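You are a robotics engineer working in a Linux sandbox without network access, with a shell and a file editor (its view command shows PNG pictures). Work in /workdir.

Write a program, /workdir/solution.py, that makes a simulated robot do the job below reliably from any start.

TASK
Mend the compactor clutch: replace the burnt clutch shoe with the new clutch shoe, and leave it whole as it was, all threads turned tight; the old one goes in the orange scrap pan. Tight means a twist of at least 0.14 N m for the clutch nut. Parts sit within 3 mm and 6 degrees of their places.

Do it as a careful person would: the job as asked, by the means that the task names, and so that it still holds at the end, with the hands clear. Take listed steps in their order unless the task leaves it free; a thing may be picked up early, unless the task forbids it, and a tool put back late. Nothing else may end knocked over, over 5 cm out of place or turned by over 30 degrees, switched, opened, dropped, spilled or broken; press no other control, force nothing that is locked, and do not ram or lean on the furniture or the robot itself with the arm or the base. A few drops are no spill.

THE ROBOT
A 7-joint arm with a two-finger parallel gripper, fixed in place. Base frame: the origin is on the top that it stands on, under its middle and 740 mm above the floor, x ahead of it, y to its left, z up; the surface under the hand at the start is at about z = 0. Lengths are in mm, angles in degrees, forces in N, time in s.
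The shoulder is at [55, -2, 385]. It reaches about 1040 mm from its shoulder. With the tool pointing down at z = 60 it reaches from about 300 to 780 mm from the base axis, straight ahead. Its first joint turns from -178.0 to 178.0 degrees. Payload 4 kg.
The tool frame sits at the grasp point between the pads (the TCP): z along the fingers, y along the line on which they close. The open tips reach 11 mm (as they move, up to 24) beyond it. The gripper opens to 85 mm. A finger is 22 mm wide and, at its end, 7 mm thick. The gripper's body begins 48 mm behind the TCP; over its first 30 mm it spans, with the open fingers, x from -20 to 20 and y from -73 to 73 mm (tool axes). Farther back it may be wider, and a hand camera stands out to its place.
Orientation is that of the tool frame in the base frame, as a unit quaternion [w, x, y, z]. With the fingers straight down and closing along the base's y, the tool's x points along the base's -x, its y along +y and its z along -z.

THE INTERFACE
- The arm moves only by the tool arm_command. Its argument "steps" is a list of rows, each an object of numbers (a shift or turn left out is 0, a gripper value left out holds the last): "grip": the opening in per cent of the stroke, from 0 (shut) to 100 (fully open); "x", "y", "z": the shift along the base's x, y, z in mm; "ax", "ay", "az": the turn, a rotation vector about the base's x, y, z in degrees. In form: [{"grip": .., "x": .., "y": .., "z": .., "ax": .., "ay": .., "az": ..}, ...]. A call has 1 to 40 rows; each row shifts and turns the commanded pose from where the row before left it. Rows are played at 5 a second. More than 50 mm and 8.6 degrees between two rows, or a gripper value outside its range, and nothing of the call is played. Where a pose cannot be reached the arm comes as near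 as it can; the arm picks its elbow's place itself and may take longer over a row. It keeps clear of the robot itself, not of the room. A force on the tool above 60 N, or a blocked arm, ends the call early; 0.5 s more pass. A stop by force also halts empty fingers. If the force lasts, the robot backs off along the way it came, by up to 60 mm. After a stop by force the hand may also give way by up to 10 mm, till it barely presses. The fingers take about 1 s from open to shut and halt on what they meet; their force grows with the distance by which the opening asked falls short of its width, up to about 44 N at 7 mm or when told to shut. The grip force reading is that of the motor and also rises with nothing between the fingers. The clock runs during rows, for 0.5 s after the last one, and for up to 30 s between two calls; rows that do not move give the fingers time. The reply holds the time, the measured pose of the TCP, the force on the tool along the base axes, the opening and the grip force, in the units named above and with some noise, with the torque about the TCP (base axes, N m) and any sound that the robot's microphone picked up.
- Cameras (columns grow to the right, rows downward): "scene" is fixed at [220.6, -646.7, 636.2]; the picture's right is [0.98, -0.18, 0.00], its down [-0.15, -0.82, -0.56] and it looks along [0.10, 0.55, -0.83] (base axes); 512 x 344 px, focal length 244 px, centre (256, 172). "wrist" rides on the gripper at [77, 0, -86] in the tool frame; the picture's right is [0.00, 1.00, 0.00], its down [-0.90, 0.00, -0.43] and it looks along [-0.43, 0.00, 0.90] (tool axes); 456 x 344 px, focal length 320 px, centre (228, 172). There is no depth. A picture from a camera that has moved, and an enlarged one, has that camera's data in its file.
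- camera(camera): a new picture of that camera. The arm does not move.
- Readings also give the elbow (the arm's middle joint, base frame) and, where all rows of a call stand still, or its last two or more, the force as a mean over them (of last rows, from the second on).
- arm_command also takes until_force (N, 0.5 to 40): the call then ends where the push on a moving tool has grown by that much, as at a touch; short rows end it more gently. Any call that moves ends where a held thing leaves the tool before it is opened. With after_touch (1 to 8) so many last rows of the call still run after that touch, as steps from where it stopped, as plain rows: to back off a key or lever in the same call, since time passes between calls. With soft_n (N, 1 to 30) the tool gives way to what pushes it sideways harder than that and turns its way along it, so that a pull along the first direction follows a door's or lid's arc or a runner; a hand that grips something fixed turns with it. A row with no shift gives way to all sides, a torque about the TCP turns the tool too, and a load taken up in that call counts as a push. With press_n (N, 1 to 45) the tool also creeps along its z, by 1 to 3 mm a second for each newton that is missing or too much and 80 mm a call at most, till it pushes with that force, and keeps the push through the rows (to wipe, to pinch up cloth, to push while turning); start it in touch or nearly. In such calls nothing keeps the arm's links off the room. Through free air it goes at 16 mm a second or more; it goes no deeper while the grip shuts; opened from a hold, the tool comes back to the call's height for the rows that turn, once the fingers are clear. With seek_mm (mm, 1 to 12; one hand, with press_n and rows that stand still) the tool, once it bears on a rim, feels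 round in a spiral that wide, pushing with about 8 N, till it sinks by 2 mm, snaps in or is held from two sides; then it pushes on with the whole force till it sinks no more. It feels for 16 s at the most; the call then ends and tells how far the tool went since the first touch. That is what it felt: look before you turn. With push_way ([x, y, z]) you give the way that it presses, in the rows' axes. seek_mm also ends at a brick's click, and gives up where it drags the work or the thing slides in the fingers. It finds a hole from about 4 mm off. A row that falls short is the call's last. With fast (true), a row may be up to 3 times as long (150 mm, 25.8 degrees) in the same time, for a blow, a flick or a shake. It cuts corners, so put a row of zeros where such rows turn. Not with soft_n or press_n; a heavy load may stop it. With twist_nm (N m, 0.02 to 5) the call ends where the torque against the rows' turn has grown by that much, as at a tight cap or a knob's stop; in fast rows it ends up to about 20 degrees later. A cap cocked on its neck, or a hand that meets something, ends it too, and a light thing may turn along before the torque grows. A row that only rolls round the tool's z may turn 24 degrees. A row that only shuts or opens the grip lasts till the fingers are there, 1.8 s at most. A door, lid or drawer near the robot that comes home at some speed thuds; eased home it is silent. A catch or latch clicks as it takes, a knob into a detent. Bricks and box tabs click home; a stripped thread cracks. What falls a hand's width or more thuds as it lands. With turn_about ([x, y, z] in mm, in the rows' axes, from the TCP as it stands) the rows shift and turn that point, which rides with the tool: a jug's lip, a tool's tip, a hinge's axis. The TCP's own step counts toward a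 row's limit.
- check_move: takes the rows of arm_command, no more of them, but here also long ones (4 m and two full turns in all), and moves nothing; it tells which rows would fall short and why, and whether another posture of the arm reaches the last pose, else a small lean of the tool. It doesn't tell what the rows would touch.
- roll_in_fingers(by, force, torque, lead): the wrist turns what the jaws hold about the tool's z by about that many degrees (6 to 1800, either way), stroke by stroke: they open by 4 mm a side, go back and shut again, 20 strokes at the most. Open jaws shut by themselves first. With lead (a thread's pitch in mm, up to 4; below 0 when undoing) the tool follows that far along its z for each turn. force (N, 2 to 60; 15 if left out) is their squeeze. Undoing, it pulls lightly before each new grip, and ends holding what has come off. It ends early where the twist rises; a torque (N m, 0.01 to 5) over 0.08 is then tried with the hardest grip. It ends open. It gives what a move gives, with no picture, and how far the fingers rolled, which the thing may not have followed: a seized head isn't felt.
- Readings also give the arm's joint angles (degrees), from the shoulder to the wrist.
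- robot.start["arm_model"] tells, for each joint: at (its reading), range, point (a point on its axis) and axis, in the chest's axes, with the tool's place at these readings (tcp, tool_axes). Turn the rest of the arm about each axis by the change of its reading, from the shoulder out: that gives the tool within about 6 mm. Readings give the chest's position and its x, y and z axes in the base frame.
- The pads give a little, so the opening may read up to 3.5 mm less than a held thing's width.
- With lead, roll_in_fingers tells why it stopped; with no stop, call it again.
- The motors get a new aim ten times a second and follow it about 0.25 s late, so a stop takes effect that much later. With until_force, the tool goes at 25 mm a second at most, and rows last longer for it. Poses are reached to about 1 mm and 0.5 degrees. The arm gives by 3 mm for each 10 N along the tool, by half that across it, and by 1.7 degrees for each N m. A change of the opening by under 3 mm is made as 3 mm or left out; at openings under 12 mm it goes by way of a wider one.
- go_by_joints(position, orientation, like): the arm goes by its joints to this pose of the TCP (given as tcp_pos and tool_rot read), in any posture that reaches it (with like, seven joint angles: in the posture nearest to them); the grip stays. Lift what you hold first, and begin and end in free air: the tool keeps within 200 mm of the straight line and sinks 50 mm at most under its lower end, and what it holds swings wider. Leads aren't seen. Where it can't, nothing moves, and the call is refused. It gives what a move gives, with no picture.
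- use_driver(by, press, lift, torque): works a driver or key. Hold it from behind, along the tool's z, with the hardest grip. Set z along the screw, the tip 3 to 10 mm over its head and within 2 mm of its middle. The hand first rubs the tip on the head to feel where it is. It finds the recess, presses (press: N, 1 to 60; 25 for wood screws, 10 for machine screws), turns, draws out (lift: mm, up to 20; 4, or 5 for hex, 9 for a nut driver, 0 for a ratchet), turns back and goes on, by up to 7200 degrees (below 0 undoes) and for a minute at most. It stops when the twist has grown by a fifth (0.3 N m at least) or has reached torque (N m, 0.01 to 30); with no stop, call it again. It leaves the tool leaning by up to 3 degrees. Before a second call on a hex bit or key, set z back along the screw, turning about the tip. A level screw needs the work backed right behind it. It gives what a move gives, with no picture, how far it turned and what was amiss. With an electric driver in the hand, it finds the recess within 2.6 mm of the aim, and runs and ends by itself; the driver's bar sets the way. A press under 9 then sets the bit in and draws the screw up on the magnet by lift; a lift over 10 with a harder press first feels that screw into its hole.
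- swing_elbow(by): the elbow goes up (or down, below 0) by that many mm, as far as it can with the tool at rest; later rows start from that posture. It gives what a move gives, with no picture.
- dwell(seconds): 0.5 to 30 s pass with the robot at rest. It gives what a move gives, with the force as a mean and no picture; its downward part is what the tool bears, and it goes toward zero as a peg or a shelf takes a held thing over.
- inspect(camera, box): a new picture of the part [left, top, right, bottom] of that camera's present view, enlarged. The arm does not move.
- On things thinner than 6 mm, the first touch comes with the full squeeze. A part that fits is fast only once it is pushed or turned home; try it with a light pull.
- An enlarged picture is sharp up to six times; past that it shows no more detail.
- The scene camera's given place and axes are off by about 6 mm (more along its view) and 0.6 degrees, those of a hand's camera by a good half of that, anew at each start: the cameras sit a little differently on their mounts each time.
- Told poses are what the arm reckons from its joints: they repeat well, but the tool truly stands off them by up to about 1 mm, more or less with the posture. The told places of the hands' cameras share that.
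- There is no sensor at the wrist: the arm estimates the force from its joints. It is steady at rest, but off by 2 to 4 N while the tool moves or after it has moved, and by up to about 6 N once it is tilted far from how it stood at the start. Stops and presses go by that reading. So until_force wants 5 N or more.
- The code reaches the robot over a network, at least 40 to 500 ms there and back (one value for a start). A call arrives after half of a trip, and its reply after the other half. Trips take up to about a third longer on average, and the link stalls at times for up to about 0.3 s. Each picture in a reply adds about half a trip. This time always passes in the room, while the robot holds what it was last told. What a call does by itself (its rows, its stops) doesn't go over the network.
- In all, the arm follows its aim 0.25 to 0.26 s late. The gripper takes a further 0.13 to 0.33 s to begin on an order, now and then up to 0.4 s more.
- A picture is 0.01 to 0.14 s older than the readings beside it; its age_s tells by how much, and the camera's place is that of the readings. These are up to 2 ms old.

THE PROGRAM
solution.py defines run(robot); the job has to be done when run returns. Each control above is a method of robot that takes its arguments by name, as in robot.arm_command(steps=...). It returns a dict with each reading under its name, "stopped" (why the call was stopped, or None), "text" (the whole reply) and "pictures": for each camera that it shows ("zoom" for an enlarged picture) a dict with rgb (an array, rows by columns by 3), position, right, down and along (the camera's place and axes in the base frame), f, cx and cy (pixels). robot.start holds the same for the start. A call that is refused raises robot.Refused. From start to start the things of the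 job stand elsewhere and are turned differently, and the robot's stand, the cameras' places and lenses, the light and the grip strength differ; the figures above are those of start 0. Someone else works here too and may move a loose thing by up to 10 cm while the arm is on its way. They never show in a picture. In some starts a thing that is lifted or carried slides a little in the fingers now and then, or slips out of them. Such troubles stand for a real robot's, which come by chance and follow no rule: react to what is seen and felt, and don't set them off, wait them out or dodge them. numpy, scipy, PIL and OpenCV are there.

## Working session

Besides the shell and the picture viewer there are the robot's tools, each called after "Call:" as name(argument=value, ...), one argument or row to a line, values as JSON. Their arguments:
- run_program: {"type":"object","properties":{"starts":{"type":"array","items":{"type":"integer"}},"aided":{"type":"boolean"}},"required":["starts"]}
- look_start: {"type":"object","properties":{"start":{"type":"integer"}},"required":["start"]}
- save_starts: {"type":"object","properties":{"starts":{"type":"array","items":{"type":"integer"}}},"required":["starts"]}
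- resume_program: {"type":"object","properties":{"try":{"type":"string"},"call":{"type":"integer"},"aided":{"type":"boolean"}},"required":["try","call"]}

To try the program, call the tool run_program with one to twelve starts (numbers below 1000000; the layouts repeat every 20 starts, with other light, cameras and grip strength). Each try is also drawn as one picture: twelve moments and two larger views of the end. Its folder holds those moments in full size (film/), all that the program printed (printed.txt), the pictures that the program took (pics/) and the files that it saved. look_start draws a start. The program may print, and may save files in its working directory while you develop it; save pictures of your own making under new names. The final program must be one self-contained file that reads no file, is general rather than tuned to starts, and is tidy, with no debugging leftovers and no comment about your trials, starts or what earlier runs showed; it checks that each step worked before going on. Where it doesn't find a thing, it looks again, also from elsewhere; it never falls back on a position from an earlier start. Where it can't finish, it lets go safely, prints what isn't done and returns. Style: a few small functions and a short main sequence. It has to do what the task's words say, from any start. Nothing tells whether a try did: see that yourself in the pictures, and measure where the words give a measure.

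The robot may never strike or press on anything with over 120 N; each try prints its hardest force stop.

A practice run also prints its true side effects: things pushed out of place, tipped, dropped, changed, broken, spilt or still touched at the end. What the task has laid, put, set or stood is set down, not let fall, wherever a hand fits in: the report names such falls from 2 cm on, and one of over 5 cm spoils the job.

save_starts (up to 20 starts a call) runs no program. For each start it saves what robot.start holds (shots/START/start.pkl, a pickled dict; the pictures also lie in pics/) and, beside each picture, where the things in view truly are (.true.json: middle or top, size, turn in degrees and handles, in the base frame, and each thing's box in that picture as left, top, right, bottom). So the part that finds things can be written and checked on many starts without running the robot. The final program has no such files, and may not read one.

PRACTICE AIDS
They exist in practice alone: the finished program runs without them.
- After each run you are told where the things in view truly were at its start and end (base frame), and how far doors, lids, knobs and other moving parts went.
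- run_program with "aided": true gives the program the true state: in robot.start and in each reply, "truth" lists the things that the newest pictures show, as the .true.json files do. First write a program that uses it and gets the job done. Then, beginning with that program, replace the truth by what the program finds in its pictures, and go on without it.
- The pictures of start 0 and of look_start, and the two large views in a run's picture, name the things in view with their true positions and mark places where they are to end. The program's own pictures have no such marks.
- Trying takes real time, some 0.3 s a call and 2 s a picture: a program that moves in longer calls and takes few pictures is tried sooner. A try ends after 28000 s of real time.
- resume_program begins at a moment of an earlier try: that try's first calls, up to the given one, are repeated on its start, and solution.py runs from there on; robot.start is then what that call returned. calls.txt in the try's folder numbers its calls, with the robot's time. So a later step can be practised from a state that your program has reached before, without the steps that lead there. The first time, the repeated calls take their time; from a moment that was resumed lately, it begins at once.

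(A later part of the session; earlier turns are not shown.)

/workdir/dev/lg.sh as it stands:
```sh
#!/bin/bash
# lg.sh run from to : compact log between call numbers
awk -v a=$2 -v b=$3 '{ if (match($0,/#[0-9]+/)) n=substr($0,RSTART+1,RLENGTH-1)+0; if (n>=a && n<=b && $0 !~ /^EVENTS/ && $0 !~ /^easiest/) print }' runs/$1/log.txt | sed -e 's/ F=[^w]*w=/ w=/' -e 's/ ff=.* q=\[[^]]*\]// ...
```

```bash
cd /workdir; cat dev/spy.py; cat dev/drop.py; cat dev/rbuild.sh dev/resume.py; cat dev/ed.py
```

```text
# ======== development logging
import sys as _sys, time as _time, pickle as _pickle, traceback as _tb
np.set_printoptions(precision=1, suppress=True, linewidth=220)
_LOG = None; _EV = []; _TRUTH = [None]; _N = [0]; _CALLS = [0]
def _log(*a): print(*a, file=_LOG)
_NAMES = {'nut': 'clutch nut', 'washer': 'thick clutch washer', 'keeper plate': 'shoe keeper plate', 'drum': 'clutch drum', 'new shoe': 'clutch shoe', 'burnt shoe': 'burnt clutch shoe', 'scrap pan': 'orange scrap pan'}
def _ps(p): return '%s y%.0f t%.1f' % (p[:3, 3], yaw_of(p), tilt_of(p))
class _Spy:
    def __init__(s, r): s._r = r; s.start = r.start; s.Refused = r.Refused
    def __getattr__(s, name):
        def call(**kw):
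            _N[0] += 1
            rep = _HOOK(s._r, name, kw) if _HOOK else None
            if rep is None: rep = getattr(s._r, name)(**kw); _CALLS[0] += 1
            _N[0] = _CALLS[0]
            if name == 'go_by_joints' and _N[0] > 20: _EV.append('#%d straighten' % _N[0])
            if rep.get('truth'): _TRUTH[0] = rep['truth']
            if 'tcp_pos' in rep:
                T = frame(rep['tcp_pos']); T[:3, :3] = Rotation.from_quat(np.roll(rep['tool_rot'], -1)).as_matrix(); P = to_polar(T)
                known = ('clock','tcp_pos','tool_rot','force','torque','grip_width','finger_force','joint angles','elbow','chest','joints allow','mean force','stopped')
                extra = [l for l in rep['text'].split('\n') if not l.startswith(known) and l != rep['stopped']]
                st = (rep['stopped'] or '').replace("the force on the tool changed by as much as was asked; the commanded pose now lies on the row's line, as far along as the tool got", 'touch')
                _log('    #%d %s%s t=%.0f %s roll=%.0f lean=%s F=%s w=%.1f ff=%.0f q=%s %s %s' % (_N[0], name[:4], '*' if 'until_force' in kw else '', rep['clock'], rep['tcp_pos'], P[3], P[4:], rep['force'], rep['grip_width'], rep['finger_force'], np.round(rep['joint angles']).astype(int), 'STOP:' + st if st else '', extra or ''))
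                if 'left the tool' in st: _EV.append('#%d SLIP z=%.0f' % (_N[0], rep['tcp_pos'][2]))
                elif st and not st.endswith('touch') and 'come off' not in st and 'torque asked' not in st: _EV.append('#%d STOP %s z=%.0f' % (_N[0], st[:50], rep['tcp_pos'][2]))
                if any('reach' in l or 'heard' in l and 'thud' not in l for l in extra): _EV.append('#%d %s' % (_N[0], ' '.join(l[:40] for l in extra if 'heard' in l or 'reach' in l)))
            elif name == 'check_move' and 'short' in rep['text']: _log('    #%d check' % _N[0], rep['text'][:150])
            return rep
        return call
_HOOK = None
_measure = measure
def measure(view, part, guess, window, *a, **k):
    pose, score = _measure(view, part, guess, window, *a, **k)
    tr = ''
    if _TRUTH[0]:
        L = sorted((t for t in _TRUTH[0] if t['name'] == _NAMES.get(part.name) and 'centre' in t), key=lambda t: norm(np.array(t['centre']) - pose[:3, 3]))
        if L: tr = 'TRUE %s foot %s y%s t%s' % (L[0]['centre'], L[0]['foot_top_z'][0], L[0]['yaw'], L[0]['tilt'])
    _log('  #%d see %s %s d=%s score %.2f %s %s' % (_N[0], part.name, _ps(pose), (pose - guess)[:3, 3], score, 'fresh %.2f' % freshness(view, pose) if part in (SHOE, BURNT) else '', tr))
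    if .38 < score < .62:
        _pickle.dump((np.uint8(view.rgb), view.pose, view.focal, view.centre, part.name, guess, window, pose, score), open('low%03d.pkl' % _N[0], 'wb'))
    return pose, score
_tumble = tumble
def tumble(views, part, guess):
    pose, score = _tumble(views, part, guess); tr = ''
    L = [t for t in _TRUTH[0] or [] if t['name'] == _NAMES.get(part.name) and 'centre' in t]
    if L: tr = 'TRUE %s t%s' % (L[0]['centre'], L[0]['tilt'])
    _log('  #%d tumble %s %s t%.0f guess %s score %.2f %s' % (_N[0], part.name, place(pose, part.middle), tilt_of(pose), place(guess, part.middle), score, tr)); _EV.append('#%d tumble %.2f' % (_N[0], score))
    return pose, score
def _wrap(cls, name):
    f = getattr(cls, name)
    def g(self, *a, **k):
        arg = a[0].name if a and isinstance(a[0], Part) else ''
        _log('%s %s' % (name, arg))
        if name == 'calibrate': self.hand._cal = 1
        n0 = _N[0]
        try: r = f(self, *a, **k)
        except Lost as e:
            _log('LOST in', name, e); raise
        if name == 'search' and getattr(self, '_surveyed', 0): _EV.append('#%d found %s +%d t%.0f' % (n0, arg, _N[0] - n0, tilt_of(self.poses[a[0]])))
        if name == 'survey':
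            self._surveyed = 1
            o = self.bench.obstacles(); cv2.imwrite('map.png', cv2.applyColorMap(np.uint8(np.clip(np.sqrt(o) * 18, 0, 255)), cv2.COLORMAP_TURBO)[::-1, ::-1])
        if name == 'calibrate': _log('  mount', self.hand.mount.round(2).tolist(), 'base', _ps(self.poses[BASE]))
        if name == 'easiest' and isinstance(r, Grip):
            _log('  grip', _ps(r.tool @ DOWN), r.width, r.opening, r.square, r.cost)
            if r.cost: _EV.append('#%d %s grip w%d o%d t%.0f c%.1f' % (_N[0], arg, r.width, r.opening, tilt_of(r.tool @ DOWN), r.cost))
        if name == 'check_hold':
            d = self.grip.tool @ self.held; _log('  hold', _ps(d), r)
            if not r or norm(d[:3, 3]) > 3 or tilt_of(d) > 2: _EV.append('#%d %s hold %s %s' % (_N[0], arg, _ps(d), r))
        if name in ('lower', 'insert'):
            gap = (self.hand.pose @ self.held)[2, 3] - a[1][2, 3]; _log('  lowered gap %.1f' % gap, r)
            if not r or gap > 1.8: _EV.append('#%d %s %s %.1f' % (_N[0], arg, name, gap))
        return r
    g.__name__ = name; setattr(cls, name, g)
for _n in 'find_clutch calibrate survey search pick park scrap fit screw_on easiest check_hold lower insert find_burnt_shoe withdraw'.split(): _wrap(Job, _n)
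_run = run
_print = print
def print(*a, **k):
    if 'file' in k or not (': it slipped' in a[0] or a[0].startswith('The clutch')): _print(*a, **k)
def run(robot):
    global _LOG
    _LOG = open('log.txt', 'w', buffering=1); t = _time.process_time()
    try: _run(_Spy(robot))
    except Exception: _tb.print_exc(file=_LOG); print(_tb.format_exc()[-500:])
    _log('EVENTS', '; '.join(_EV)); print('; '.join(_EV)[:700], 'cpu %.0f' % (_time.process_time() - t))


# ======== forced drops (development)
import random as _random, base64 as _b64
_P_DROP = float(_PD); _RNG = _random.Random(); _JOB = [None]; _DROPS = []
_init = Job.__init__
def _init2(self, robot): _init(self, robot); _JOB[0] = self
Job.__init__ = _init2
_STEP = [None]
_bring = Job.bring
def _bring2(self, part, put): _STEP[0] = (part.name, put.__name__); return _bring(self, part, put)
Job.bring = _bring2
def _state(job):
    h = job.hand
    return dict(mount=h.mount, first_pose=h.first_pose, first={k: (v.pose, v.focal, v.centre, v.size) for k, v in h.first_views.items()},
                clutter=job.bench.clutter, wood=job.bench.wood, corner=job.bench.corner, poses={p.name: v for p, v in job.poses.items()},
                seats={p.name: v for p, v in job.seats.items()}, step=_STEP[0], call=_CALLS[0])
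_search = Job.search
def _search2(self, part):
    if getattr(self, '_surveyed', 0):
        _pickle.dump(_state(self), open('state%03d.pkl' % _CALLS[0], 'wb'))
    return _search(self, part)
Job.search = _search2
def _HOOK(r, name, kw):
    job = _JOB[0]
    if name != 'arm_command' or not job or not job.hand.gripped or 'until_force' in kw or 'press_n' in kw: return
    rows = kw['steps']; way = sum(np.hypot(q.get('x', 0), q.get('y', 0)) for q in rows)
    if way < 60 or job.load.name not in _WHICH or _RNG.random() > _P_DROP or sum(d == _STEP[0] for d in _DROPS) >= 2: return
    _DROPS.append(_STEP[0])
    k = _RNG.randrange(-1, len(rows) - 1); rows = [dict(q) for q in rows[:min(k + 4, 39)]]
    if k < 0: rows.insert(0, {}); k = 0
    rows[k]['grip'] = min((job.hand.gripped + 8) / .85, 100)
    r.arm_command(steps=rows); rep = r.arm_command(steps=[{'grip': 0}]); _CALLS[0] += 4
    T = [t for c in ('scene', 'wrist') for t in r.camera(camera=c).get('truth', []) if t['name'] == _NAMES[job.load.name] and 'centre' in t]
    c = job.poses[BASE][:2, 3]; T = [t for t in T if not (job.load is SHOE and abs(t['centre'][2] - 53) < 1 and t['tilt'] < 1)]
    msg = 'DROP %s #%d ' % (job.load.name, _CALLS[0]) + ('r%.0f z%.0f t%d' % (norm(T[0]['centre'][:2] - c), T[0]['centre'][2], T[0]['tilt']) if T else 'unseen')
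    _log(msg, T[:1]); _EV.append(msg)
    return rep
#!/bin/bash
cd /workdir
( cat dev/main.py dev/spy.py; echo "_PD = 0; _WHICH = ''"; cat dev/drop.py dev/resume.py $1 ) > solution.py
python -c "import solution"


# ======== resume from a saved state (development)
import glob as _glob, re as _re
def _find_state(start):
    best = []
    for f in _glob.glob('/workdir/runs/*/state*.pkl'):
        n = int(f[-7:-4])
        m = _re.search(r'#%d \S+ t=(\d+) \[([^\]]*)\]' % n, open(f[:-12] + 'log.txt').read())
        if m: best.append((norm(np.array(m.group(2).split(','), float) - start['tcp_pos']) + abs(float(m.group(1)) - start['clock']) * .02, f))
    return min(best)
def _rebuild(robot):
    d, f = _find_state(robot.start); print('state', f[14:], '%.1f' % d)
    s = _pickle.load(open(f, 'rb'))
    parts = {p.name: p for p in [x for x in globals().values() if isinstance(x, Part)] + list(SOUND_SHOES)}
    robot.start['pictures'] = {}
    job = Job(robot); h = job.hand; h.mount, h.first_pose = s['mount'], s['first_pose']
    for k, (pose, focal, centre, size) in s['first'].items():
        v = View.__new__(View); v.pose, v.focal, v.centre, v.size = pose, focal, centre, size; h.first_views[k] = v
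    job.bench = Bench(s['corner'] + 450); job.bench.clutter, job.bench.wood = s['clutter'], s['wood']; job.poses = job.bench.poses
    job.poses.update({parts[k]: v for k, v in s['poses'].items()}); job.seats = {parts[k]: v for k, v in s['seats'].items()}
    job._surveyed = 1; _N[0] = _CALLS[0] = s['call']
    part, put = parts[s['step'][0]], s['step'][1]
    if put == 'g': put = 'scrap' if part is BURNT else 'park' if PINS not in job.poses else 'screw_on' if part is NUT else 'fit'
    return job, part, getattr(job, put)
def _run(robot):
    job, part, put = _rebuild(robot)
    _EXPERIMENT(job, part, put, robot)
def _EXPERIMENT(job, part, put, robot):
    try:
        job.search(part); job.bring(part, put); print('DONE', part.name, put.__name__)
    except (Stuck, Lost) as e: print('FAILED', e)
    job.withdraw()
class Ed:
    def __init__(e,f='/workdir/dev/main.py'): e.f=f; e.s=open(f).read()
    def rep(e,a,b):
        assert e.s.count(a)==1,(e.s.count(a),a); e.s=e.s.replace(a,b)
    def span(e,a,b,new):
        assert e.s.count(a)==1,(e.s.count(a),a); i=e.s.index(a); j=e.s.index(b,i+1); e.s=e.s[:i]+new+e.s[j:]
    def save(e): open(e.f,'w').write(e.s)
```

```bash
cd /workdir; dev/lg.sh 031_start19 15 110 200
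```

```text
 #15 arm_ t=24 [502.2, 93.2, 165.3] roll=120 w=85.1 
 #17 arm_ t=28 [502.3, 93.1, 165.6] roll=-1 w=85.1 
 #19 see nut [498.9 90.8 103.3] y30 t0.0 d=[-0.4 -0.2 -0.7] score 0.91 TRUE [500.0, 90.0, 109.0] foot 104.0 y0.0 t0
 mount [1.84, 1.18, 5.02, -0.04, -0.05, -0.08] base [499.2 91. 0. ] y1 t0.0
survey 
 #20 arm_ t=32 [501.7, 92.9, 399.8] roll=-0 w=85.1 
 #21 arm_ t=36 [433.7, -9.3, 399.7] roll=-122 w=85.1 
 #23 arm_ t=39 [599.2, 25.5, 399.5] roll=-36 w=85.1 
 #25 arm_ t=42 [564.6, 191.3, 399.3] roll=36 w=85.1 
 #27 arm_ t=46 [399.4, 157.0, 400.8] roll=122 w=85.1 
search scrap pan
 #29 arm_ t=47 [399.5, 157.1, 400.7] roll=122 w=85.1 
 #31 see scrap pan [735.5 110.9 -8.1] y0 t0.0 d=[ 6.2 5.9 -8.1] score 0.80 
search new shoe
 #32 arm_ t=49 [399.5, 157.1, 400.7] roll=122 w=85.1 
 #34 see new shoe [596.2 227.8 -5.6] y105 t0.0 d=[-1.7 2.8 -5.6] score 0.29 fresh -2.01 TRUE [668.0, -140.0, 9.0] foot 0.0 y-35.0 t0
 #35 see new shoe [558.8 217.8 -0.6] y-82 t0.0 d=[-5.8 -3.3 -0.6] score 0.28 fresh -2.43 TRUE [668.0, -140.0, 9.0] foot 0.0 y-35.0 t0
 #36 see new shoe [ 664. -136.9 -1.9] y143 t0.0 d=[-0.9 -4. -1.9] score 0.47 fresh 0.22 TRUE [668.0, -140.0, 9.0] foot 0.0 y-35.0 t0
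 #37 see new shoe [706.6 356.6 0. ] y84 t0.0 d=[-7.3 3.7 0. ] score 0.30 fresh -0.43 TRUE [668.0, -140.0, 9.0] foot 0.0 y-35.0 t0
 #38 arm_ t=61 [368.3, 72.6, 400.7] roll=-123 w=85.1 
 #39 arm_ t=63 [368.6, 72.8, 300.0] roll=-123 w=85.1 
 #41 see new shoe [425.8 51.1 3.2] y-169 t0.0 d=[ 0.5 1.4 -4.8] score 0.16 fresh 0.34 TRUE [668.0, -140.0, 9.0] foot 0.0 y-35.0 t0
 #42 see new shoe [569.4 239.5 -4.9] y-64 t5.0 d=[ 2. -1.2 -4.9] score 0.28 fresh 0.30 TRUE [668.0, -140.0, 9.0] foot 0.0 y-35.0 t0
 #43 see new shoe [456.3 63. 80.4] y-145 t0.0 d=[0.2 3.1 2.4] score 0.29 fresh -0.11 TRUE [668.0, -140.0, 9.0] foot 0.0 y-35.0 t0
 #44 see new shoe [407.5 357.6 -2.2] y132 t0.0 d=[ 8.4 4.2 -2.2] score 0.26 fresh -1.15 TRUE [668.0, -140.0, 9.0] foot 0.0 y-35.0 t0
 #45 arm_ t=70 [484.3, 125.6, 300.3] roll=-37 w=85.1 
 #47 see new shoe [434.1 271.6 2.9] y75 t0.0 d=[ 2.2 -1.6 2.9] score 0.25 fresh -0.28 TRUE [668.0, -140.0, 9.0] foot 0.0 y-35.0 t0
 #48 see new shoe [339.3 232.8 -4.8] y66 t0.0 d=[ 3.3 3.6 -4.8] score 0.24 fresh -0.54 TRUE [668.0, -140.0, 9.0] foot 0.0 y-35.0 t0
 #49 see new shoe [369.4 222.6 -4.7] y58 t0.0 d=[-2.6 1.5 -4.7] score 0.26 fresh 0.02 TRUE [668.0, -140.0, 9.0] foot 0.0 y-35.0 t0
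 #50 see new shoe [228.2 243.6 -5.1] y65 t0.0 d=[-3.8 -1.5 -5.1] score 0.29 fresh -0.40 TRUE [668.0, -140.0, 9.0] foot 0.0 y-35.0 t0
 #51 arm_ t=78 [430.2, 242.0, 300.3] roll=36 w=85.1 
 #53 see new shoe [574.2 205.9 3.4] y83 t0.0 d=[1. 0.9 3.4] score 0.32 fresh -1.66 TRUE [668.0, -140.0, 9.0] foot 0.0 y-35.0 t0
 #54 see new shoe [448.9 301.7 1.2] y-90 t0.0 d=[-0.3 0.6 1.2] score 0.31 fresh -1.67 TRUE [668.0, -140.0, 9.0] foot 0.0 y-35.0 t0
 #55 see new shoe [483.8 295.1 -3.4] y94 t0.0 d=[ 7.2 -1.9 -3.4] score 0.26 fresh -1.56 TRUE [668.0, -140.0, 9.0] foot 0.0 y-35.0 t0
 #56 see new shoe [621.8 211.6 -2.2] y107 t0.0 d=[ 4. 2.6 -2.2] score 0.29 fresh -0.79 TRUE [668.0, -140.0, 9.0] foot 0.0 y-35.0 t0
 #57 arm_ t=84 [315.2, 187.3, 300.0] roll=124 w=85.1 
 #59 see new shoe [482.4 245.1 -2.1] y-71 t3.2 d=[ 2.5 0.2 -2.1] score 0.28 fresh -2.79 TRUE [668.0, -140.0, 9.0] foot 0.0 y-35.0 t0
 #60 see new shoe [571.8 216.9 0.3] y-76 t0.0 d=[-8.8 -0.2 0.3] score 0.26 fresh -2.33 TRUE [668.0, -140.0, 9.0] foot 0.0 y-35.0 t0
 #61 see new shoe [618.4 223. 3.6] y96 t0.0 d=[-8.1 -6.2 3.6] score 0.24 fresh -0.81 TRUE [668.0, -140.0, 9.0] foot 0.0 y-35.0 t0
 #62 see new shoe [508.2 248. 3.2] y-89 t0.0 d=[ 3.6 -1.1 3.2] score 0.28 fresh -1.41 TRUE [668.0, -140.0, 9.0] foot 0.0 y-35.0 t0
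 #63 arm_ t=105 [556.7, 126.8, 300.3] roll=-128 w=85.1 
 #65 arm_ t=108 [675.9, 173.3, 300.0] roll=-39 w=85.1 
 #67 arm_ t=112 [629.5, 291.7, 299.7] roll=39 w=85.1 
 #69 arm_ t=115 [511.1, 244.2, 300.0] roll=128 w=85.1 
 #70 tumble new shoe [563.5 190.5 21.4] t92 guess [593.2 209. 13.9] score 0.48 TRUE [668.0, -140.0, 9.0] t0
 #71 arm_ t=127 [624.2, 151.5, 299.8] roll=-129 w=85.1 
 #73 arm_ t=131 [733.6, 192.3, 299.6] roll=-46 w=85.1 ['out of reach, approached as far as the arm can: row 12 (row 12: joint 4 at its end (1 is at the shoulder); short by 11.0 mm and 7.0 degrees)']
 #74 arm_ t=132 [735.2, 193.7, 299.2] roll=-45 w=85.1 ['out of reach, approached as far as the arm can: row 1 (row 1: joint 4 at its end (1 is at the shoulder); short by 10.0 mm and 5.0 degrees)']
 #76 arm_ t=136 [718.5, 248.8, 298.8] roll=-6 w=85.1 ['out of reach, approached as far as the arm can: row 6 (row 6: joint 4 at its end (1 is at the shoulder); short by 6.0 mm and 4.0 degrees)']
 #77 arm_ t=138 [708.2, 277.2, 298.5] roll=14 w=85.1 ['out of reach, approached as far as the arm can: row 4 (row 4: joint 4 at its end (1 is at the shoulder); short by 10.0 mm and 7.0 degrees)']
 #79 arm_ t=142 [578.5, 268.6, 300.7] roll=129 w=85.1 
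 #80 tumble new shoe [654.1 238.5 5.5] t103 guess [661.2 233. 13.9] score 0.21 TRUE [668.0, -140.0, 9.0] t0
 #81 arm_ t=148 [578.9, 268.8, 399.7] roll=129 w=85.1 
 #82 arm_ t=155 [433.6, -9.3, 400.0] roll=-122 w=85.1 
 #84 see new shoe [ 662.6 -137.2 1.6] y145 t0.0 d=[-1.9 0.2 1.6] score 0.42 fresh 0.54 TRUE [668.0, -140.0, 9.0] foot 0.0 y-35.0 t0
 #85 see new shoe [442.1 156.8 3.2] y-39 t0.0 d=[ 0.1 1.4 -4.8] score 0.28 fresh -0.49 TRUE [668.0, -140.0, 9.0] foot 0.0 y-35.0 t0
 #86 see new shoe [427.4 121. 10.2] y-0 t0.0 d=[-1.7 -0. 2.2] score 0.40 fresh -0.35 TRUE [668.0, -140.0, 9.0] foot 0.0 y-35.0 t0
 #87 see new shoe [581.6 257.2 2.8] y145 t0.0 d=[ 4.5 -2.5 2.8] score 0.18 fresh 0.14 TRUE [668.0, -140.0, 9.0] foot 0.0 y-35.0 t0
 #88 arm_ t=163 [599.5, 24.4, 398.9] roll=-36 w=85.1 
 #90 see new shoe [339.3 232.8 -2.6] y54 t3.1 d=[-4.1 3.4 -2.6] score 0.31 fresh -0.26 TRUE [668.0, -140.0, 9.0] foot 0.0 y-35.0 t0
 #91 see new shoe [423. 280.2 3.3] y69 t0.0 d=[ 3.6 -5.2 3.3] score 0.22 fresh -0.55 TRUE [668.0, -140.0, 9.0] foot 0.0 y-35.0 t0
 #92 see new shoe [208.4 290.5 -2.6] y67 t0.0 d=[ 5. 1.1 -2.6] score 0.29 fresh -1.71 TRUE [668.0, -140.0, 9.0] foot 0.0 y-35.0 t0
 #93 see new shoe [234.4 243.5 3. ] y63 t0.0 d=[ 6.4 -5.6 3. ] score 0.20 fresh -0.29 TRUE [668.0, -140.0, 9.0] foot 0.0 y-35.0 t0
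 #94 arm_ t=170 [564.4, 192.1, 400.7] roll=36 w=85.1 
 #96 see new shoe [546.2 215.3 -4.7] y82 t0.0 d=[ 1.6 -1.7 -4.7] score 0.26 fresh -0.07 TRUE [668.0, -140.0, 9.0] foot 0.0 y-35.0 t0
 #97 see new shoe [ 663.9 -136. -1. ] y-35 t0.0 d=[-2. -3.5 -1. ] score 0.78 fresh 0.45 TRUE [668.0, -140.0, 9.0] foot 0.0 y-35.0 t0
pick nut
 grip [ 0. 0. 26.5] y0 t0.0 19 31 True 0.0
 #99 arm_ t=176 [499.3, 90.4, 401.0] roll=18 w=85.1 
 #100 arm_ t=178 [499.7, 90.4, 154.9] roll=19 w=85.1 
 #101 arm_ t=180 [499.6, 90.4, 154.7] roll=19 w=31.2 
 #102 see nut [498.9 90.9 103.6] y30 t0.0 d=[0. 0.1 0.3] score 0.88 TRUE [500.0, 90.0, 109.0] foot 104.0 y0.0 t0
 #103 arm_* t=183 [499.0, 90.8, 130.6] roll=19 w=31.2 
 #104 roll t=258 [500.0, 90.0, 134.9] roll=-152 w=29.3 ['fingers rolled: -910.0', 'strokes: 6']
 #105 see nut [499.1 91.1 108.2] y-140 t0.0 d=[-0.8 1.2 -0.2] score 0.96 TRUE [500.0, 90.0, 114.0] foot 108.0 y-170.0 t0
 #106 arm_* t=259 [499.1, 91.2, 135.1] roll=-152 w=29.3 
 #107 roll t=327 [499.8, 90.2, 138.7] roll=-152 w=29.3 ['fingers rolled: -720.0', 'strokes: 5']
 #108 see nut [498.7 90.9 112.4] y-140 t0.0 d=[-1.2 0.9 0.2] score 0.90 TRUE [500.0, 90.0, 117.0] foot 112.0 y-170.0 t0
 #109 arm_* t=328 [498.7, 90.7, 138.6] roll=-152 w=29.3 
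 #110 roll t=379 [500.0, 90.1, 146.6] roll=-152 w=18.8 STOP:it has come off its thread and is still held ['fingers rolled: -540.0', 'strokes: 4']
```

```bash
cd /workdir; for r in 031_start13 031_start11 031_start16; do echo $r; grep EVENTS runs/$r/log.txt | cut -c1-1500; ls runs/$r | tr '\n' ' '; echo; done; ls runs/031_start13/pics | head -8; ls runs/031_start13/pics | wc -l
```

```text
031_start13
EVENTS DROP burnt shoe #126 r148 z9 t180; #126 found burnt shoe +4 t4; #131 burnt shoe grip w76 o85 t0 c2.0; DROP new shoe #168 r127 z14 t90; #208 tumble 0.34; #217 tumble 0.57; #168 found new shoe +49 t90; #218 new shoe grip w76 o85 t50 c9.0; #235 STOP stopped in row 1: the arm was blocked (hand on som z=312; #261 tumble 0.42; #269 tumble 0.47; #303 tumble 0.46; #311 tumble 0.57; #221 found new shoe +90 t90; #336 new shoe grip w76 o85 t70 c13.0; #379 tumble 0.78; #340 found new shoe +39 t91; #380 new shoe grip w76 o85 t50 c11.0; #427 tumble 0.35; #436 tumble 0.42; #470 tumble 0.45; #479 tumble 0.47; #511 tumble 0.44; #519 tumble 0.45; #551 tumble 0.45; #559 tumble 0.51; #591 tumble 0.46; #599 tumble 0.57; #387 found new shoe +212 t90; #624 new shoe grip w76 o85 t70 c13.0; #667 tumble 0.78; #628 found new shoe +39 t88; #692 new shoe grip w76 o85 t70 c12.0; #694 out of reach, approached as far as the a; DROP new shoe #709 r390 z9 t0; #741 out of reach, approached as far as the a; #742 out of reach, approached as far as the a; #748 out of reach, approached as far as the a; #749 out of reach, approached as far as the a; #750 tumble 0.87; #709 found new shoe +41 t0; #752 new shoe grip w28 o34 t35 c10.5; #780 new shoe grip w28 o40 t0 c4.0; #797 straighten; #808 new shoe grip w28 o40 t0 c4.0; DROP keeper plate #865 r194 z7 t0; #865 found keeper plate +4 t0; DROP keeper plate #886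 r106 z14 t8; #886 found keeper plate +16 t8; DROP drum #938 r166 z25 t0; #938 found drum +4 t0; DROP dr
calls.txt film film.png log.txt low1008.pkl low1014.pkl low1018.pkl low1061.pkl low1217.pkl low181.pkl low399.pkl low500.pkl low522.pkl low528.pkl low529.pkl low534.pkl low563.pkl low700.pkl low712.pkl low725.pkl low889.pkl map.png pics printed.txt solution.py state126.pkl state168.pkl state221.pkl state340.pkl state387.pkl state628.pkl state709.pkl state865.pkl state886.pkl state938.pkl state957.pkl 
031_start11
EVENTS #53 nut hold [-2.7 -1.5 -1.4] y-0 t0.0 True; DROP washer #71 r44 z83 t2; #71 found washer +3 t0; DROP washer #86 unseen; #86 found washer +4 t0; #91 washer grip w32 o44 t0 c1.0; #98 found washer +4 t0; #103 washer grip w32 o44 t0 c1.0; #109 found washer +4 t0; #114 washer grip w32 o44 t0 c1.0; #120 found washer +4 t0; #125 washer grip w32 o44 t0 c1.0; #131 found washer +4 t0; #136 washer grip w32 o44 t0 c1.0; #142 found washer +4 t0; #147 washer grip w32 o44 t0 c1.0; #153 found washer +4 t0; #158 washer grip w32 o44 t0 c1.0; #164 found washer +4 t0; #169 washer grip w32 o44 t0 c1.0; #175 found washer +4 t0; #180 washer grip w32 o44 t0 c1.0; #186 found washer +4 t0; #191 washer grip w32 o44 t0 c1.0
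calls.txt film film.png log.txt low096.pkl low107.pkl low118.pkl low129.pkl low140.pkl low151.pkl low162.pkl low173.pkl low184.pkl low195.pkl map.png pics printed.txt solution.py state071.pkl state086.pkl state098.pkl state109.pkl state120.pkl state131.pkl state142.pkl state153.pkl state164.pkl state175.pkl state186.pkl 
031_start16
EVENTS DROP nut #61 r139 z5 t0; #61 found nut +3 t0; DROP washer #97 r2 z100 t0; #97 found washer +3 t0; #145 keeper plate hold [-0.8  0.8 -5.2] y-0 t0.0 True; DROP burnt shoe #167 r210 z13 t0; #167 found burnt shoe +4 t0; DROP new shoe #187 r270 z9 t180; #187 found new shoe +29 t0; DROP new shoe #232 r106 z9 t180; #232 found new shoe +4 t0; #237 new shoe grip w28 o34 t20 c8.0; #268 SLIP z=73; #308 tumble 0.81; #268 found new shoe +40 t92; #309 new shoe grip w76 o85 t50 c11.0; #325 new shoe hold [ 3.7 -0.8  2.2] y-0 t0.3 True; DROP keeper plate #371 r115 z18 t13; #371 found keeper plate +16 t12; DROP keeper plate #403 r177 z7 t180; #403 found keeper plate +10 t0; #425 found keeper plate +4 t7; #440 found keeper plate +4 t7; #452 found keeper plate +4 t8; #464 found keeper plate +4 t7; #476 found keeper plate +4 t7; #488 found keeper plate +4 t5; #500 found keeper plate +4 t0; #515 found keeper plate +4 t7; #527 found keeper plate +4 t6
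calls.txt film film.png log.txt low191.pkl low200.pkl low204.pkl low210.pkl low286.pkl low381.pkl low413.pkl low420.pkl low422.pkl low433.pkl low435.pkl low437.pkl low448.pkl low450.pkl low452.pkl low456.pkl low460.pkl low462.pkl low468.pkl low472.pkl low474.pkl low486.pkl low492.pkl low496.pkl low498.pkl low500.pkl low504.pkl low510.pkl low512.pkl low523.pkl low525.pkl low527.pkl low531.pkl low536.pkl low538.pkl low540.pkl map.png pics printed.txt solution.py state061.pkl state097.pkl state167.pkl state187.pkl state232.pkl state268.pkl state371.pkl state403.pkl state425.pkl state440.pkl state452.pkl state464.pkl state476.pkl state488.pkl state500.pkl state515.pkl state527.pkl 
000_scene.json
000_scene.png
000_wrist.json
000_wrist.png
001_scene.json
001_scene.png
002_zoom.json
002_zoom.png
1282
```

```bash
cd /workdir; dev/lg.sh 031_start11 84 112 200; echo; dev/lg.sh 031_start13 950 1000 170; cat runs/031_start13/printed.txt | cut -c1-200 | tail -20
```

```text
DROP washer #86 unseen []
 #86 arm_ t=330 [395.3, 194.3, 133.0] roll=-0 w=0.0 
LOST in park it slipped out of the fingers
search washer
 #87 arm_ t=332 [395.7, 193.9, 155.4] roll=-0 w=0.0 
 #88 arm_ t=334 [395.6, 193.9, 154.9] roll=-0 w=85.1 
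 #90 see washer [399.4 197.2 -0.4] y0 t0.0 d=[ 0.4 -0.9 -0.4] score 0.89 TRUE [454.0, 196.0, 112.0] foot 108.0 y6.0 t2
pick washer
 grip [ 0. 0. 28.4] y0 t0.0 32 44 True 1.0
 #92 arm_ t=338 [399.6, 197.4, 155.0] roll=-30 w=85.1 
 #93 arm_ t=340 [399.3, 197.4, 155.1] roll=-30 w=44.0 
 #94 see washer [399.2 197.6 -0.1] y0 t0.0 d=[-0.3 0.4 -0.1] score 0.90 TRUE [454.0, 196.0, 112.0] foot 108.0 y6.0 t2
 #95 arm_* t=345 [399.1, 197.2, 78.4] roll=-30 w=44.0 
 #96 see washer [399.8 197.7 0.7] y0 t0.0 d=[0.5 0.1 0.7] score 0.56 TRUE [454.0, 196.0, 112.0] foot 108.0 y6.0 t2
 #97 arm_* t=349 [399.3, 197.1, 28.8] roll=-30 w=44.0 
 #98 see washer [394.9 203.7 -0.4] y0 t0.0 d=[-4.6 6. -0.4] score 0.03 TRUE [454.0, 196.0, 112.0] foot 108.0 y6.0 t2
LOST in pick the washer has moved
search washer
 #99 arm_ t=353 [399.3, 197.3, 155.3] roll=-30 w=44.0 
 #100 arm_ t=355 [399.4, 197.4, 155.4] roll=-30 w=85.1 
 #102 see washer [399.5 197.5 -0.5] y0 t0.0 d=[ 0.5 -0.5 -0.5] score 0.90 TRUE [454.0, 196.0, 112.0] foot 108.0 y6.0 t2
pick washer
 grip [ 0. 0. 28.4] y0 t0.0 32 44 True 1.0
 #104 arm_ t=359 [399.4, 197.4, 155.4] roll=-30 w=44.0 
 #105 see washer [399.5 197.5 -0.5] y0 t0.0 d=[-0.2 0. -0.5] score 0.89 TRUE [454.0, 196.0, 112.0] foot 108.0 y6.0 t2
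 #106 arm_* t=364 [399.3, 197.5, 77.7] roll=-30 w=44.0 
 #107 see washer [399.6 197.6 0.9] y0 t0.0 d=[-0.1 0. 0.9] score 0.57 TRUE [454.0, 196.0, 112.0] foot 108.0 y6.0 t2
 #108 arm_* t=367 [399.1, 197.5, 29.7] roll=-30 w=44.0 
 #109 see washer [401.1 203.6 -2.1] y0 t0.0 d=[ 1.9 6.1 -2.1] score 0.03 TRUE [454.0, 196.0, 112.0] foot 108.0 y6.0 t2
LOST in pick the washer has moved
search washer
 #110 arm_ t=371 [399.5, 197.7, 154.3] roll=-30 w=44.0 
 #111 arm_ t=373 [399.4, 197.4, 153.9] roll=-30 w=84.8 

 #950 see drum [ 408.1 -314.7 0.1] y0 t0.0 d=[-0.5 0.1 0.1] score 0.84 TRUE [408.0, -316.0, 25.0] foot 0.0 y157.0 t0
 #951 arm_* t=1745 [407.5, -315.3, 56.3] roll=27 w=64.0 ['stops so far: 1']
 #952 arm_ t=1747 [408.4, -315.0, 56.3] roll=27 w=51.6 ['stops so far: 1']
fit drum
 #953 arm_ t=1751 [408.0, -314.9, 187.2] roll=27 w=51.6 ['stops so far: 1']
DROP drum #957 r184 z25 t180 [{'name': 'clutch drum', 'centre': [439.0, -391.0, 25.0], 'size': [122.0, 122.0, 51.0], 'yaw': 95.0, 'tilt': 180, 'foot_top_z': [0.0, 51.0]}]
 #957 arm_ t=1755 [255.1, -381.3, 186.3] roll=-15 w=0.0 ['stops so far: 1']
LOST in fit it slipped out of the fingers
search drum
 #958 arm_ t=1758 [255.1, -381.3, 186.3] roll=-15 w=84.8 ['stops so far: 1']
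 #960 see drum [ 274. -384.6 58.4] y0 t0.0 d=[ 0.8 2.7 -7. ] score 0.34 TRUE [439.0, -391.0, 25.0] foot 0.0 y95.0 t180
 #961 see drum [ 431.9 -395.8 -5.3] y0 t0.0 d=[14.6 -2.5 -5.3] score 0.14 TRUE [439.0, -391.0, 25.0] foot 0.0 y95.0 t180
 #962 see drum [ 251.4 -380.4 59.6] y0 t0.0 d=[14.1 12.9 -5.7] score 0.22 TRUE [439.0, -391.0, 25.0] foot 0.0 y95.0 t180
 #963 see drum [ 265.9 -408.9 61.4] y0 t0.0 d=[-1.4 14.4 -4. ] score 0.21 TRUE [439.0, -391.0, 25.0] foot 0.0 y95.0 t180
 #964 arm_ t=1762 [254.9, -381.3, 300.1] roll=-15 w=84.8 ['stops so far: 1']
 #965 arm_ t=1765 [170.2, -353.5, 299.5] roll=-125 w=84.8 ['stops so far: 1']
 #967 see drum [ 426.7 -386.8 -2.7] y0 t0.0 d=[15.4 0.5 -2.7] score 0.24 TRUE [439.0, -391.0, 25.0] foot 0.0 y95.0 t180
 #968 see drum [ 237.4 -357. 69.4] y0 t0.0 d=[12.1 6.3 4. ] score 0.23 TRUE [439.0, -391.0, 25.0] foot 0.0 y95.0 t180
 #969 see drum [ 453.6 -389.9 1. ] y0 t0.0 d=[0.3 3.4 1. ] score 0.20 TRUE [439.0, -391.0, 25.0] foot 0.0 y95.0 t180
 #970 arm_ t=1770 [226.9, -466.8, 299.6] roll=-38 w=84.8 ['stops so far: 1']
 #972 see drum [ 432. -392.9 -4. ] y0 t0.0 d=[14.7 12.4 -4. ] score 0.27 TRUE [439.0, -391.0, 25.0] foot 0.0 y95.0 t180
 #973 see drum [ 261.1 -406.5 60.2] y0 t3.4 d=[-0.2 4.8 -5.1] score 0.32 TRUE [439.0, -391.0, 25.0] foot 0.0 y95.0 t180
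 #974 see drum [ 234.9 -390.5 62.8] y0 t0.0 d=[ 9.6 2.8 -2.6] score 0.26 TRUE [439.0, -391.0, 25.0] foot 0.0 y95.0 t180
 #975 see drum [ 455.6 -382.8 0.1] y0 t3.1 d=[-9.7 -1.5 0.1] score 0.31 TRUE [439.0, -391.0, 25.0] foot 0.0 y95.0 t180
 #976 arm_ t=1776 [341.4, -409.2, 299.5] roll=38 w=84.8 ['stops so far: 1']
 #978 see drum [ 273.6 -402.7 64.5] y0 t0.0 d=[ 0.3 -3.3 -0.9] score 0.26 TRUE [439.0, -391.0, 25.0] foot 0.0 y95.0 t180
 #979 see drum [ 440.4 -388. 4.4] y0 t0.0 d=[-0.9 5.3 4.4] score 0.29 TRUE [439.0, -391.0, 25.0] foot 0.0 y95.0 t180
 #980 see drum [ 115.7 -256.8 -0.5] y0 t0.0 d=[ 4.4 10.5 -4.5] score 0.22 TRUE [439.0, -391.0, 25.0] foot 0.0 y95.0 t180
 #981 see drum [ 267.3 -375.8 65.6] y0 t0.0 d=[ 0. -12.4 0.2] score 0.26 TRUE [439.0, -391.0, 25.0] foot 0.0 y95.0 t180
 #982 arm_ t=1781 [282.1, -296.1, 300.2] roll=125 w=84.8 ['stops so far: 1']
 #984 see drum [ 439.2 -389.2 -7.6] y0 t0.0 d=[ 3.9 -13.9 -7.6] score 0.33 TRUE [439.0, -391.0, 25.0] foot 0.0 y95.0 t180
 #985 see drum [ 243.8 -360.6 62.9] y0 t0.0 d=[-11.4 -15.3 -2.5] score 0.33 TRUE [439.0, -391.0, 25.0] foot 0.0 y95.0 t180
 #986 see drum [ 126. -470.1 -6.5] y0 t0.0 d=[-3.3 -4.8 -6.5] score 0.16 TRUE [439.0, -391.0, 25.0] foot 0.0 y95.0 t180
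 #987 arm_ t=1794 [347.1, -385.7, 299.8] roll=-127 w=84.8 ['stops so far: 1']
 #989 arm_ t=1797 [433.3, -477.5, 300.4] roll=-39 w=84.8 ['stops so far: 1']
 #991 arm_ t=1801 [525.1, -388.7, 299.8] roll=39 w=84.8 ['stops so far: 1']
 #993 arm_ t=1804 [436.4, -297.0, 300.2] roll=127 w=84.8 ['stops so far: 1']
 #994 tumble drum [ 439.8 -389.9 7.6] t1 guess [ 435.3 -387.3 40.4] score 0.46 TRUE [439.0, -391.0, 25.0] t180
 #995 arm_ t=1814 [310.5, -386.6, 299.8] roll=-128 w=84.8 ['stops so far: 1']
 #997 arm_ t=1818 [392.5, -483.6, 299.5] roll=-38 w=84.8 ['stops so far: 1']
 #999 arm_ t=1821 [488.4, -399.4, 299.6] roll=39 w=84.8 ['stops so far: 1']
new shoe: the new shoe has moved
new shoe: the new shoe has moved
new shoe: something is in the way of the fingers
new shoe: the new shoe has moved
Stopped: the drum is nowhere to be seen. Not done: fit the drum, fit the washer, tighten the nut.
DROP burnt shoe #126 r148 z9 t180; #126 found burnt shoe +4 t4; #131 burnt shoe grip w76 o85 t0 c2.0; DROP new shoe #168 r127 z14 t90; #208 tumble 0.34; #217 tumble 0.57; #168 found new shoe +49 t90; 
```

```bash
cd /workdir; cat dev/slips.py | head -40; cat dev/mont.py; grep -n "mount" runs/031_start11/log.txt; ls runs/031_start11/pics | grep png | sed -n 40,62p | tr '\n' ' '
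```

```text
import re,sys,numpy as np
num=lambda s:np.array([float(x) for x in re.findall(r'-?\d+\.?\d*',s)])
for f in sys.argv[1:]:
    L=open(f).read().split('\n'); prev=None; tg=0
    for i,l in enumerate(L):
        m=re.match(r'\s+#(\d+) (\S+) t=(\d+) \[([^\]]*)\].* w=(\S+) ff=(\S+)',l)
        if m:
            p=num(m.group(4))
            if 'left the tool' in l or 'FORCED' in l:
                name=[x for x in L[i:] if x.startswith('search')][0][7:]
                tr=next((x for x in L[i:] if 'see '+name in x and 'TRUE' in x),'')
                tr=tr[tr.find('TRUE'):]
                d=np.linalg.norm(num(tr)[:2]-p[:2]) if tr else -1
                print(f[5:-8],m.group(1),name,'row',re.search(r'row (\d+)',l).group(1),'from',prev[0].round(),'to',p.round(),'w',m.group(5),'ff',prev[1],'thud' if 'thud' in l else '','|',tr,'d=%.0f'%d)
            prev=p,m.group(6)
import sys
from PIL import Image, ImageDraw
out, cols, sc = sys.argv[1], int(sys.argv[2]), float(sys.argv[3])
fs = sys.argv[4:]
ims = [Image.open(f).convert('RGB') for f in fs]
ims = [i.resize((int(i.width*sc), int(i.height*sc)), Image.LANCZOS) for i in ims]
w = max(i.width for i in ims); h = max(i.height for i in ims)
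m = Image.new('RGB', (w*cols, h*((len(ims)+cols-1)//cols)))
for k, i in enumerate(ims):
    ImageDraw.Draw(i).text((3,3), '/'.join(fs[k].split('/')[-3:]).replace('pics/',''), fill=(255,255,0))
    m.paste(i, ((k%cols)*w, (k//cols)*h))
m.save(out)
14:  mount [-1.84, -2.97, 0.41, 0.3, -0.17, -0.06] base [498.9 190.    0. ] y0 t0.0
118_wrist.png 119_zoom.png 122_zoom.png 124_zoom.png 126_zoom.png 130_wrist.png 131_zoom.png 134_zoom.png 136_zoom.png 138_zoom.png 142_wrist.png 143_zoom.png 146_zoom.png 148_zoom.png 150_zoom.png 153_wrist.png 155_zoom.png 158_zoom.png 160_zoom.png 162_zoom.png 165_wrist.png 166_zoom.png 170_zoom.png 
```

```bash
cd /workdir; P=runs/031_start11/pics; python dev/mont.py /tmp/m.png 3 0.8 $P/130_wrist.png $P/131_zoom.png $P/134_zoom.png $P/136_zoom.png $P/138_zoom.png; python dev/slips.py runs/0{0,1}*/log.txt 2>/dev/null | grep -v FORCED | cut -c1-200 | tail -50
```

```text
012_start18 48 nut row 31 from [ 184. -381.  154.] to [ 264. -300.  158.] w 0.0 ff 34 thud | TRUE [262.0, -302.0, 5.0] foot 0.0 y56.0 t0 d=3
012_start18 239 nut row 14 from [ 264. -299.   28.] to [ 264. -299.  159.] w 0.0 ff 34 thud | TRUE [267.0, -296.0, 5.0] foot 0.0 y58.0 t0 d=4
012_start6 202 washer row 8 from [ 381. -583.   26.] to [ 381. -583.   97.] w 0.0 ff 40  | TRUE [380.0, -582.0, 4.0] foot 0.0 y143.0 t0 d=1
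014_start11 205 washer row 4 from [367. 190. 156.] to [500. 189. 156.] w 0.0 ff 37  |  d=-1
014_start16 72 washer row 4 from [ 220. -416.  122.] to [ 221. -416.  156.] w 0.0 ff 36  | TRUE [219.0, -417.0, 100.0] foot 96.0 y131.0 t0 d=2
014_start16 84 washer row 10 from [ 220. -415.  156.] to [ 306. -330.  156.] w 0.0 ff 35 thud | TRUE [306.0, -334.0, 4.0] foot 0.0 y-159.0 t0 d=5
014_start16 98 washer row 13 from [ 308. -332.   26.] to [ 307. -332.  156.] w 0.0 ff 35  | TRUE [306.0, -333.0, 4.0] foot 0.0 y-157.0 t0 d=2
014_start16 188 new shoe row 14 from [ 310. -206.   18.] to [ 309. -206.  155.] w 57.2 ff 34 thud | TRUE [526.0, 185.0, -731.0] foot -740.0 y-27.0 t0 d=447
014_start16 399 washer row 4 from [ 306. -329.   26.] to [ 306. -329.   58.] w 0.0 ff 35  | TRUE [302.0, -324.0, 4.0] foot 0.0 y-159.0 t0 d=6
014_start2 172 keeper plate row 1 from [ 409. -580.  160.] to [ 406. -572.  160.] w 0.0 ff 33 thud | TRUE [376.0, -599.0, 7.0] foot 0.0 y127.0 t0 d=41
014_start9 190 drum row 5 from [ 546. -298.   56.] to [ 546. -299.   99.] w 21.1 ff 36  | TRUE [545.0, -298.0, 25.0] foot 0.0 y154.0 t0 d=2
015_start10 84 drum row 6 from [499. 190. 100.] to [499. 189. 156.] w 34.3 ff 42  | TRUE [500.0, 190.0, 71.0] foot 45.0 y1.0 t0 d=1
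015_start16 106 drum row 6 from [ 220. -416.  155.] to [ 380. -399.  155.] w 24.0 ff 34  | TRUE [333.0, -421.0, 31.0] foot 0.0 y-174.0 t5 d=52
015_start16 160 drum row 2 from [ 354. -389.   61.] to [ 412. -389.   61.] w 20.5 ff 34  | TRUE [348.0, -387.0, 31.0] foot -1.0 y-161.0 t5 d=64
015_start16 176 drum row 6 from [ 351. -384.   62.] to [ 413. -389.   62.] w 29.2 ff 34  | TRUE [345.0, -384.0, 31.0] foot 0.0 y-156.0 t5 d=69
015_start17 149 keeper plate row 3 from [342. 235.  58.] to [340. 234.  76.] w 0.0 ff 28  | TRUE [290.0, 417.0, 69.0] foot 62.0 y45.0 t0 d=190
015_start18 85 drum row 6 from [ 182. -380.  156.] to [ 321. -379.  155.] w 34.4 ff 34  | TRUE [443.0, -329.0, 25.0] foot 0.0 y41.0 t180 d=132
015_start19 157 drum row 6 from [500.  91. 155.] to [440. -25. 156.] w 39.5 ff 31  | TRUE [491.0, -108.0, 25.0] foot 0.0 y-28.0 t180 d=97
015_start4 51 nut row 31 from [291. 418. 156.] to [358. 352. 156.] w 0.0 ff 28 thud | TRUE [360.0, 359.0, 5.0] foot 0.0 y-171.0 t0 d=7
015_start4 156 keeper plate row 7 from [289. 416.  93.] to [289. 417. 155.] w 0.0 ff 28  |  d=-1
015_start5 127 drum row 6 from [499. -11. 154.] to [ 421. -129.  156.] w 23.3 ff 44  | TRUE [493.0, -158.0, 26.0] foot -1.0 y-99.0 t179 d=78
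015_start6 82 nut row 1 from [ 330. -451.  133.] to [ 331. -449.  133.] w 0.0 ff 0 thud | TRUE [380.0, -380.0, 5.0] foot 0.0 y-120.0 t180 d=85
015_start8 104 drum row 6 from [449. 240. 154.] to [436. 114. 156.] w 9.6 ff 23  | TRUE [474.0, 157.0, 57.0] foot -8.0 y28.0 t37 d=57
016_start10 52 nut row 9 from [499.  74. 156.] to [498.  75. 112.] w 0.0 ff 43 thud | TRUE [499.0, 75.0, 5.0] foot 0.0 y76.0 t0 d=1
016_start10 139 burnt shoe row 7 from [464. 211. 147.] to [605. 220. 147.] w 14.7 ff 42  | TRUE [697.0, 226.0, 18.0] foot 4.0 y145.0 t90 d=93
016_start11 51 nut row 15 from [499. 191. 156.] to [503. 146. 156.] w 0.0 ff 10  | TRUE [294.0, -23.0, 10.0] foot -5.0 y63.0 t90 d=269
016_start2 241 nut row 6 from [ 406. -300.  155.] to [ 371. -341.  156.] w 0.0 ff 32 thud | TRUE [513.0, -264.0, 5.0] foot 0.0 y-176.0 t0 d=162
016_start4 122 burnt shoe row 5 from [251. 407.  60.] to [251. 407. 106.] w 46.4 ff 27  | TRUE [248.0, 406.0, 53.0] foot 44.0 y-165.0 t0 d=3
016_start4 156 new shoe row 5 from [555. 490.  94.] to [434. 464.  94.] w 23.2 ff 28  | TRUE [467.0, 486.0, 9.0] foot 0.0 y-41.0 t0 d=39
016_start4 193 keeper plate row 5 from [460. 372.  29.] to [460. 372.  75.] w 0.0 ff 28  | TRUE [459.0, 373.0, 7.0] foot 0.0 y28.0 t0 d=1
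016_start4 253 washer row 4 from [195. 326. 155.] to [252. 385. 154.] w 0.0 ff 28 thud | TRUE [209.0, 348.0, 4.0] foot 0.0 y64.0 t0 d=57
016_start4 289 nut row 4 from [372. 335. 157.] to [350. 360. 156.] w 0.0 ff 28 thud | TRUE [363.0, 348.0, 5.0] foot 0.0 y132.0 t0 d=18
```

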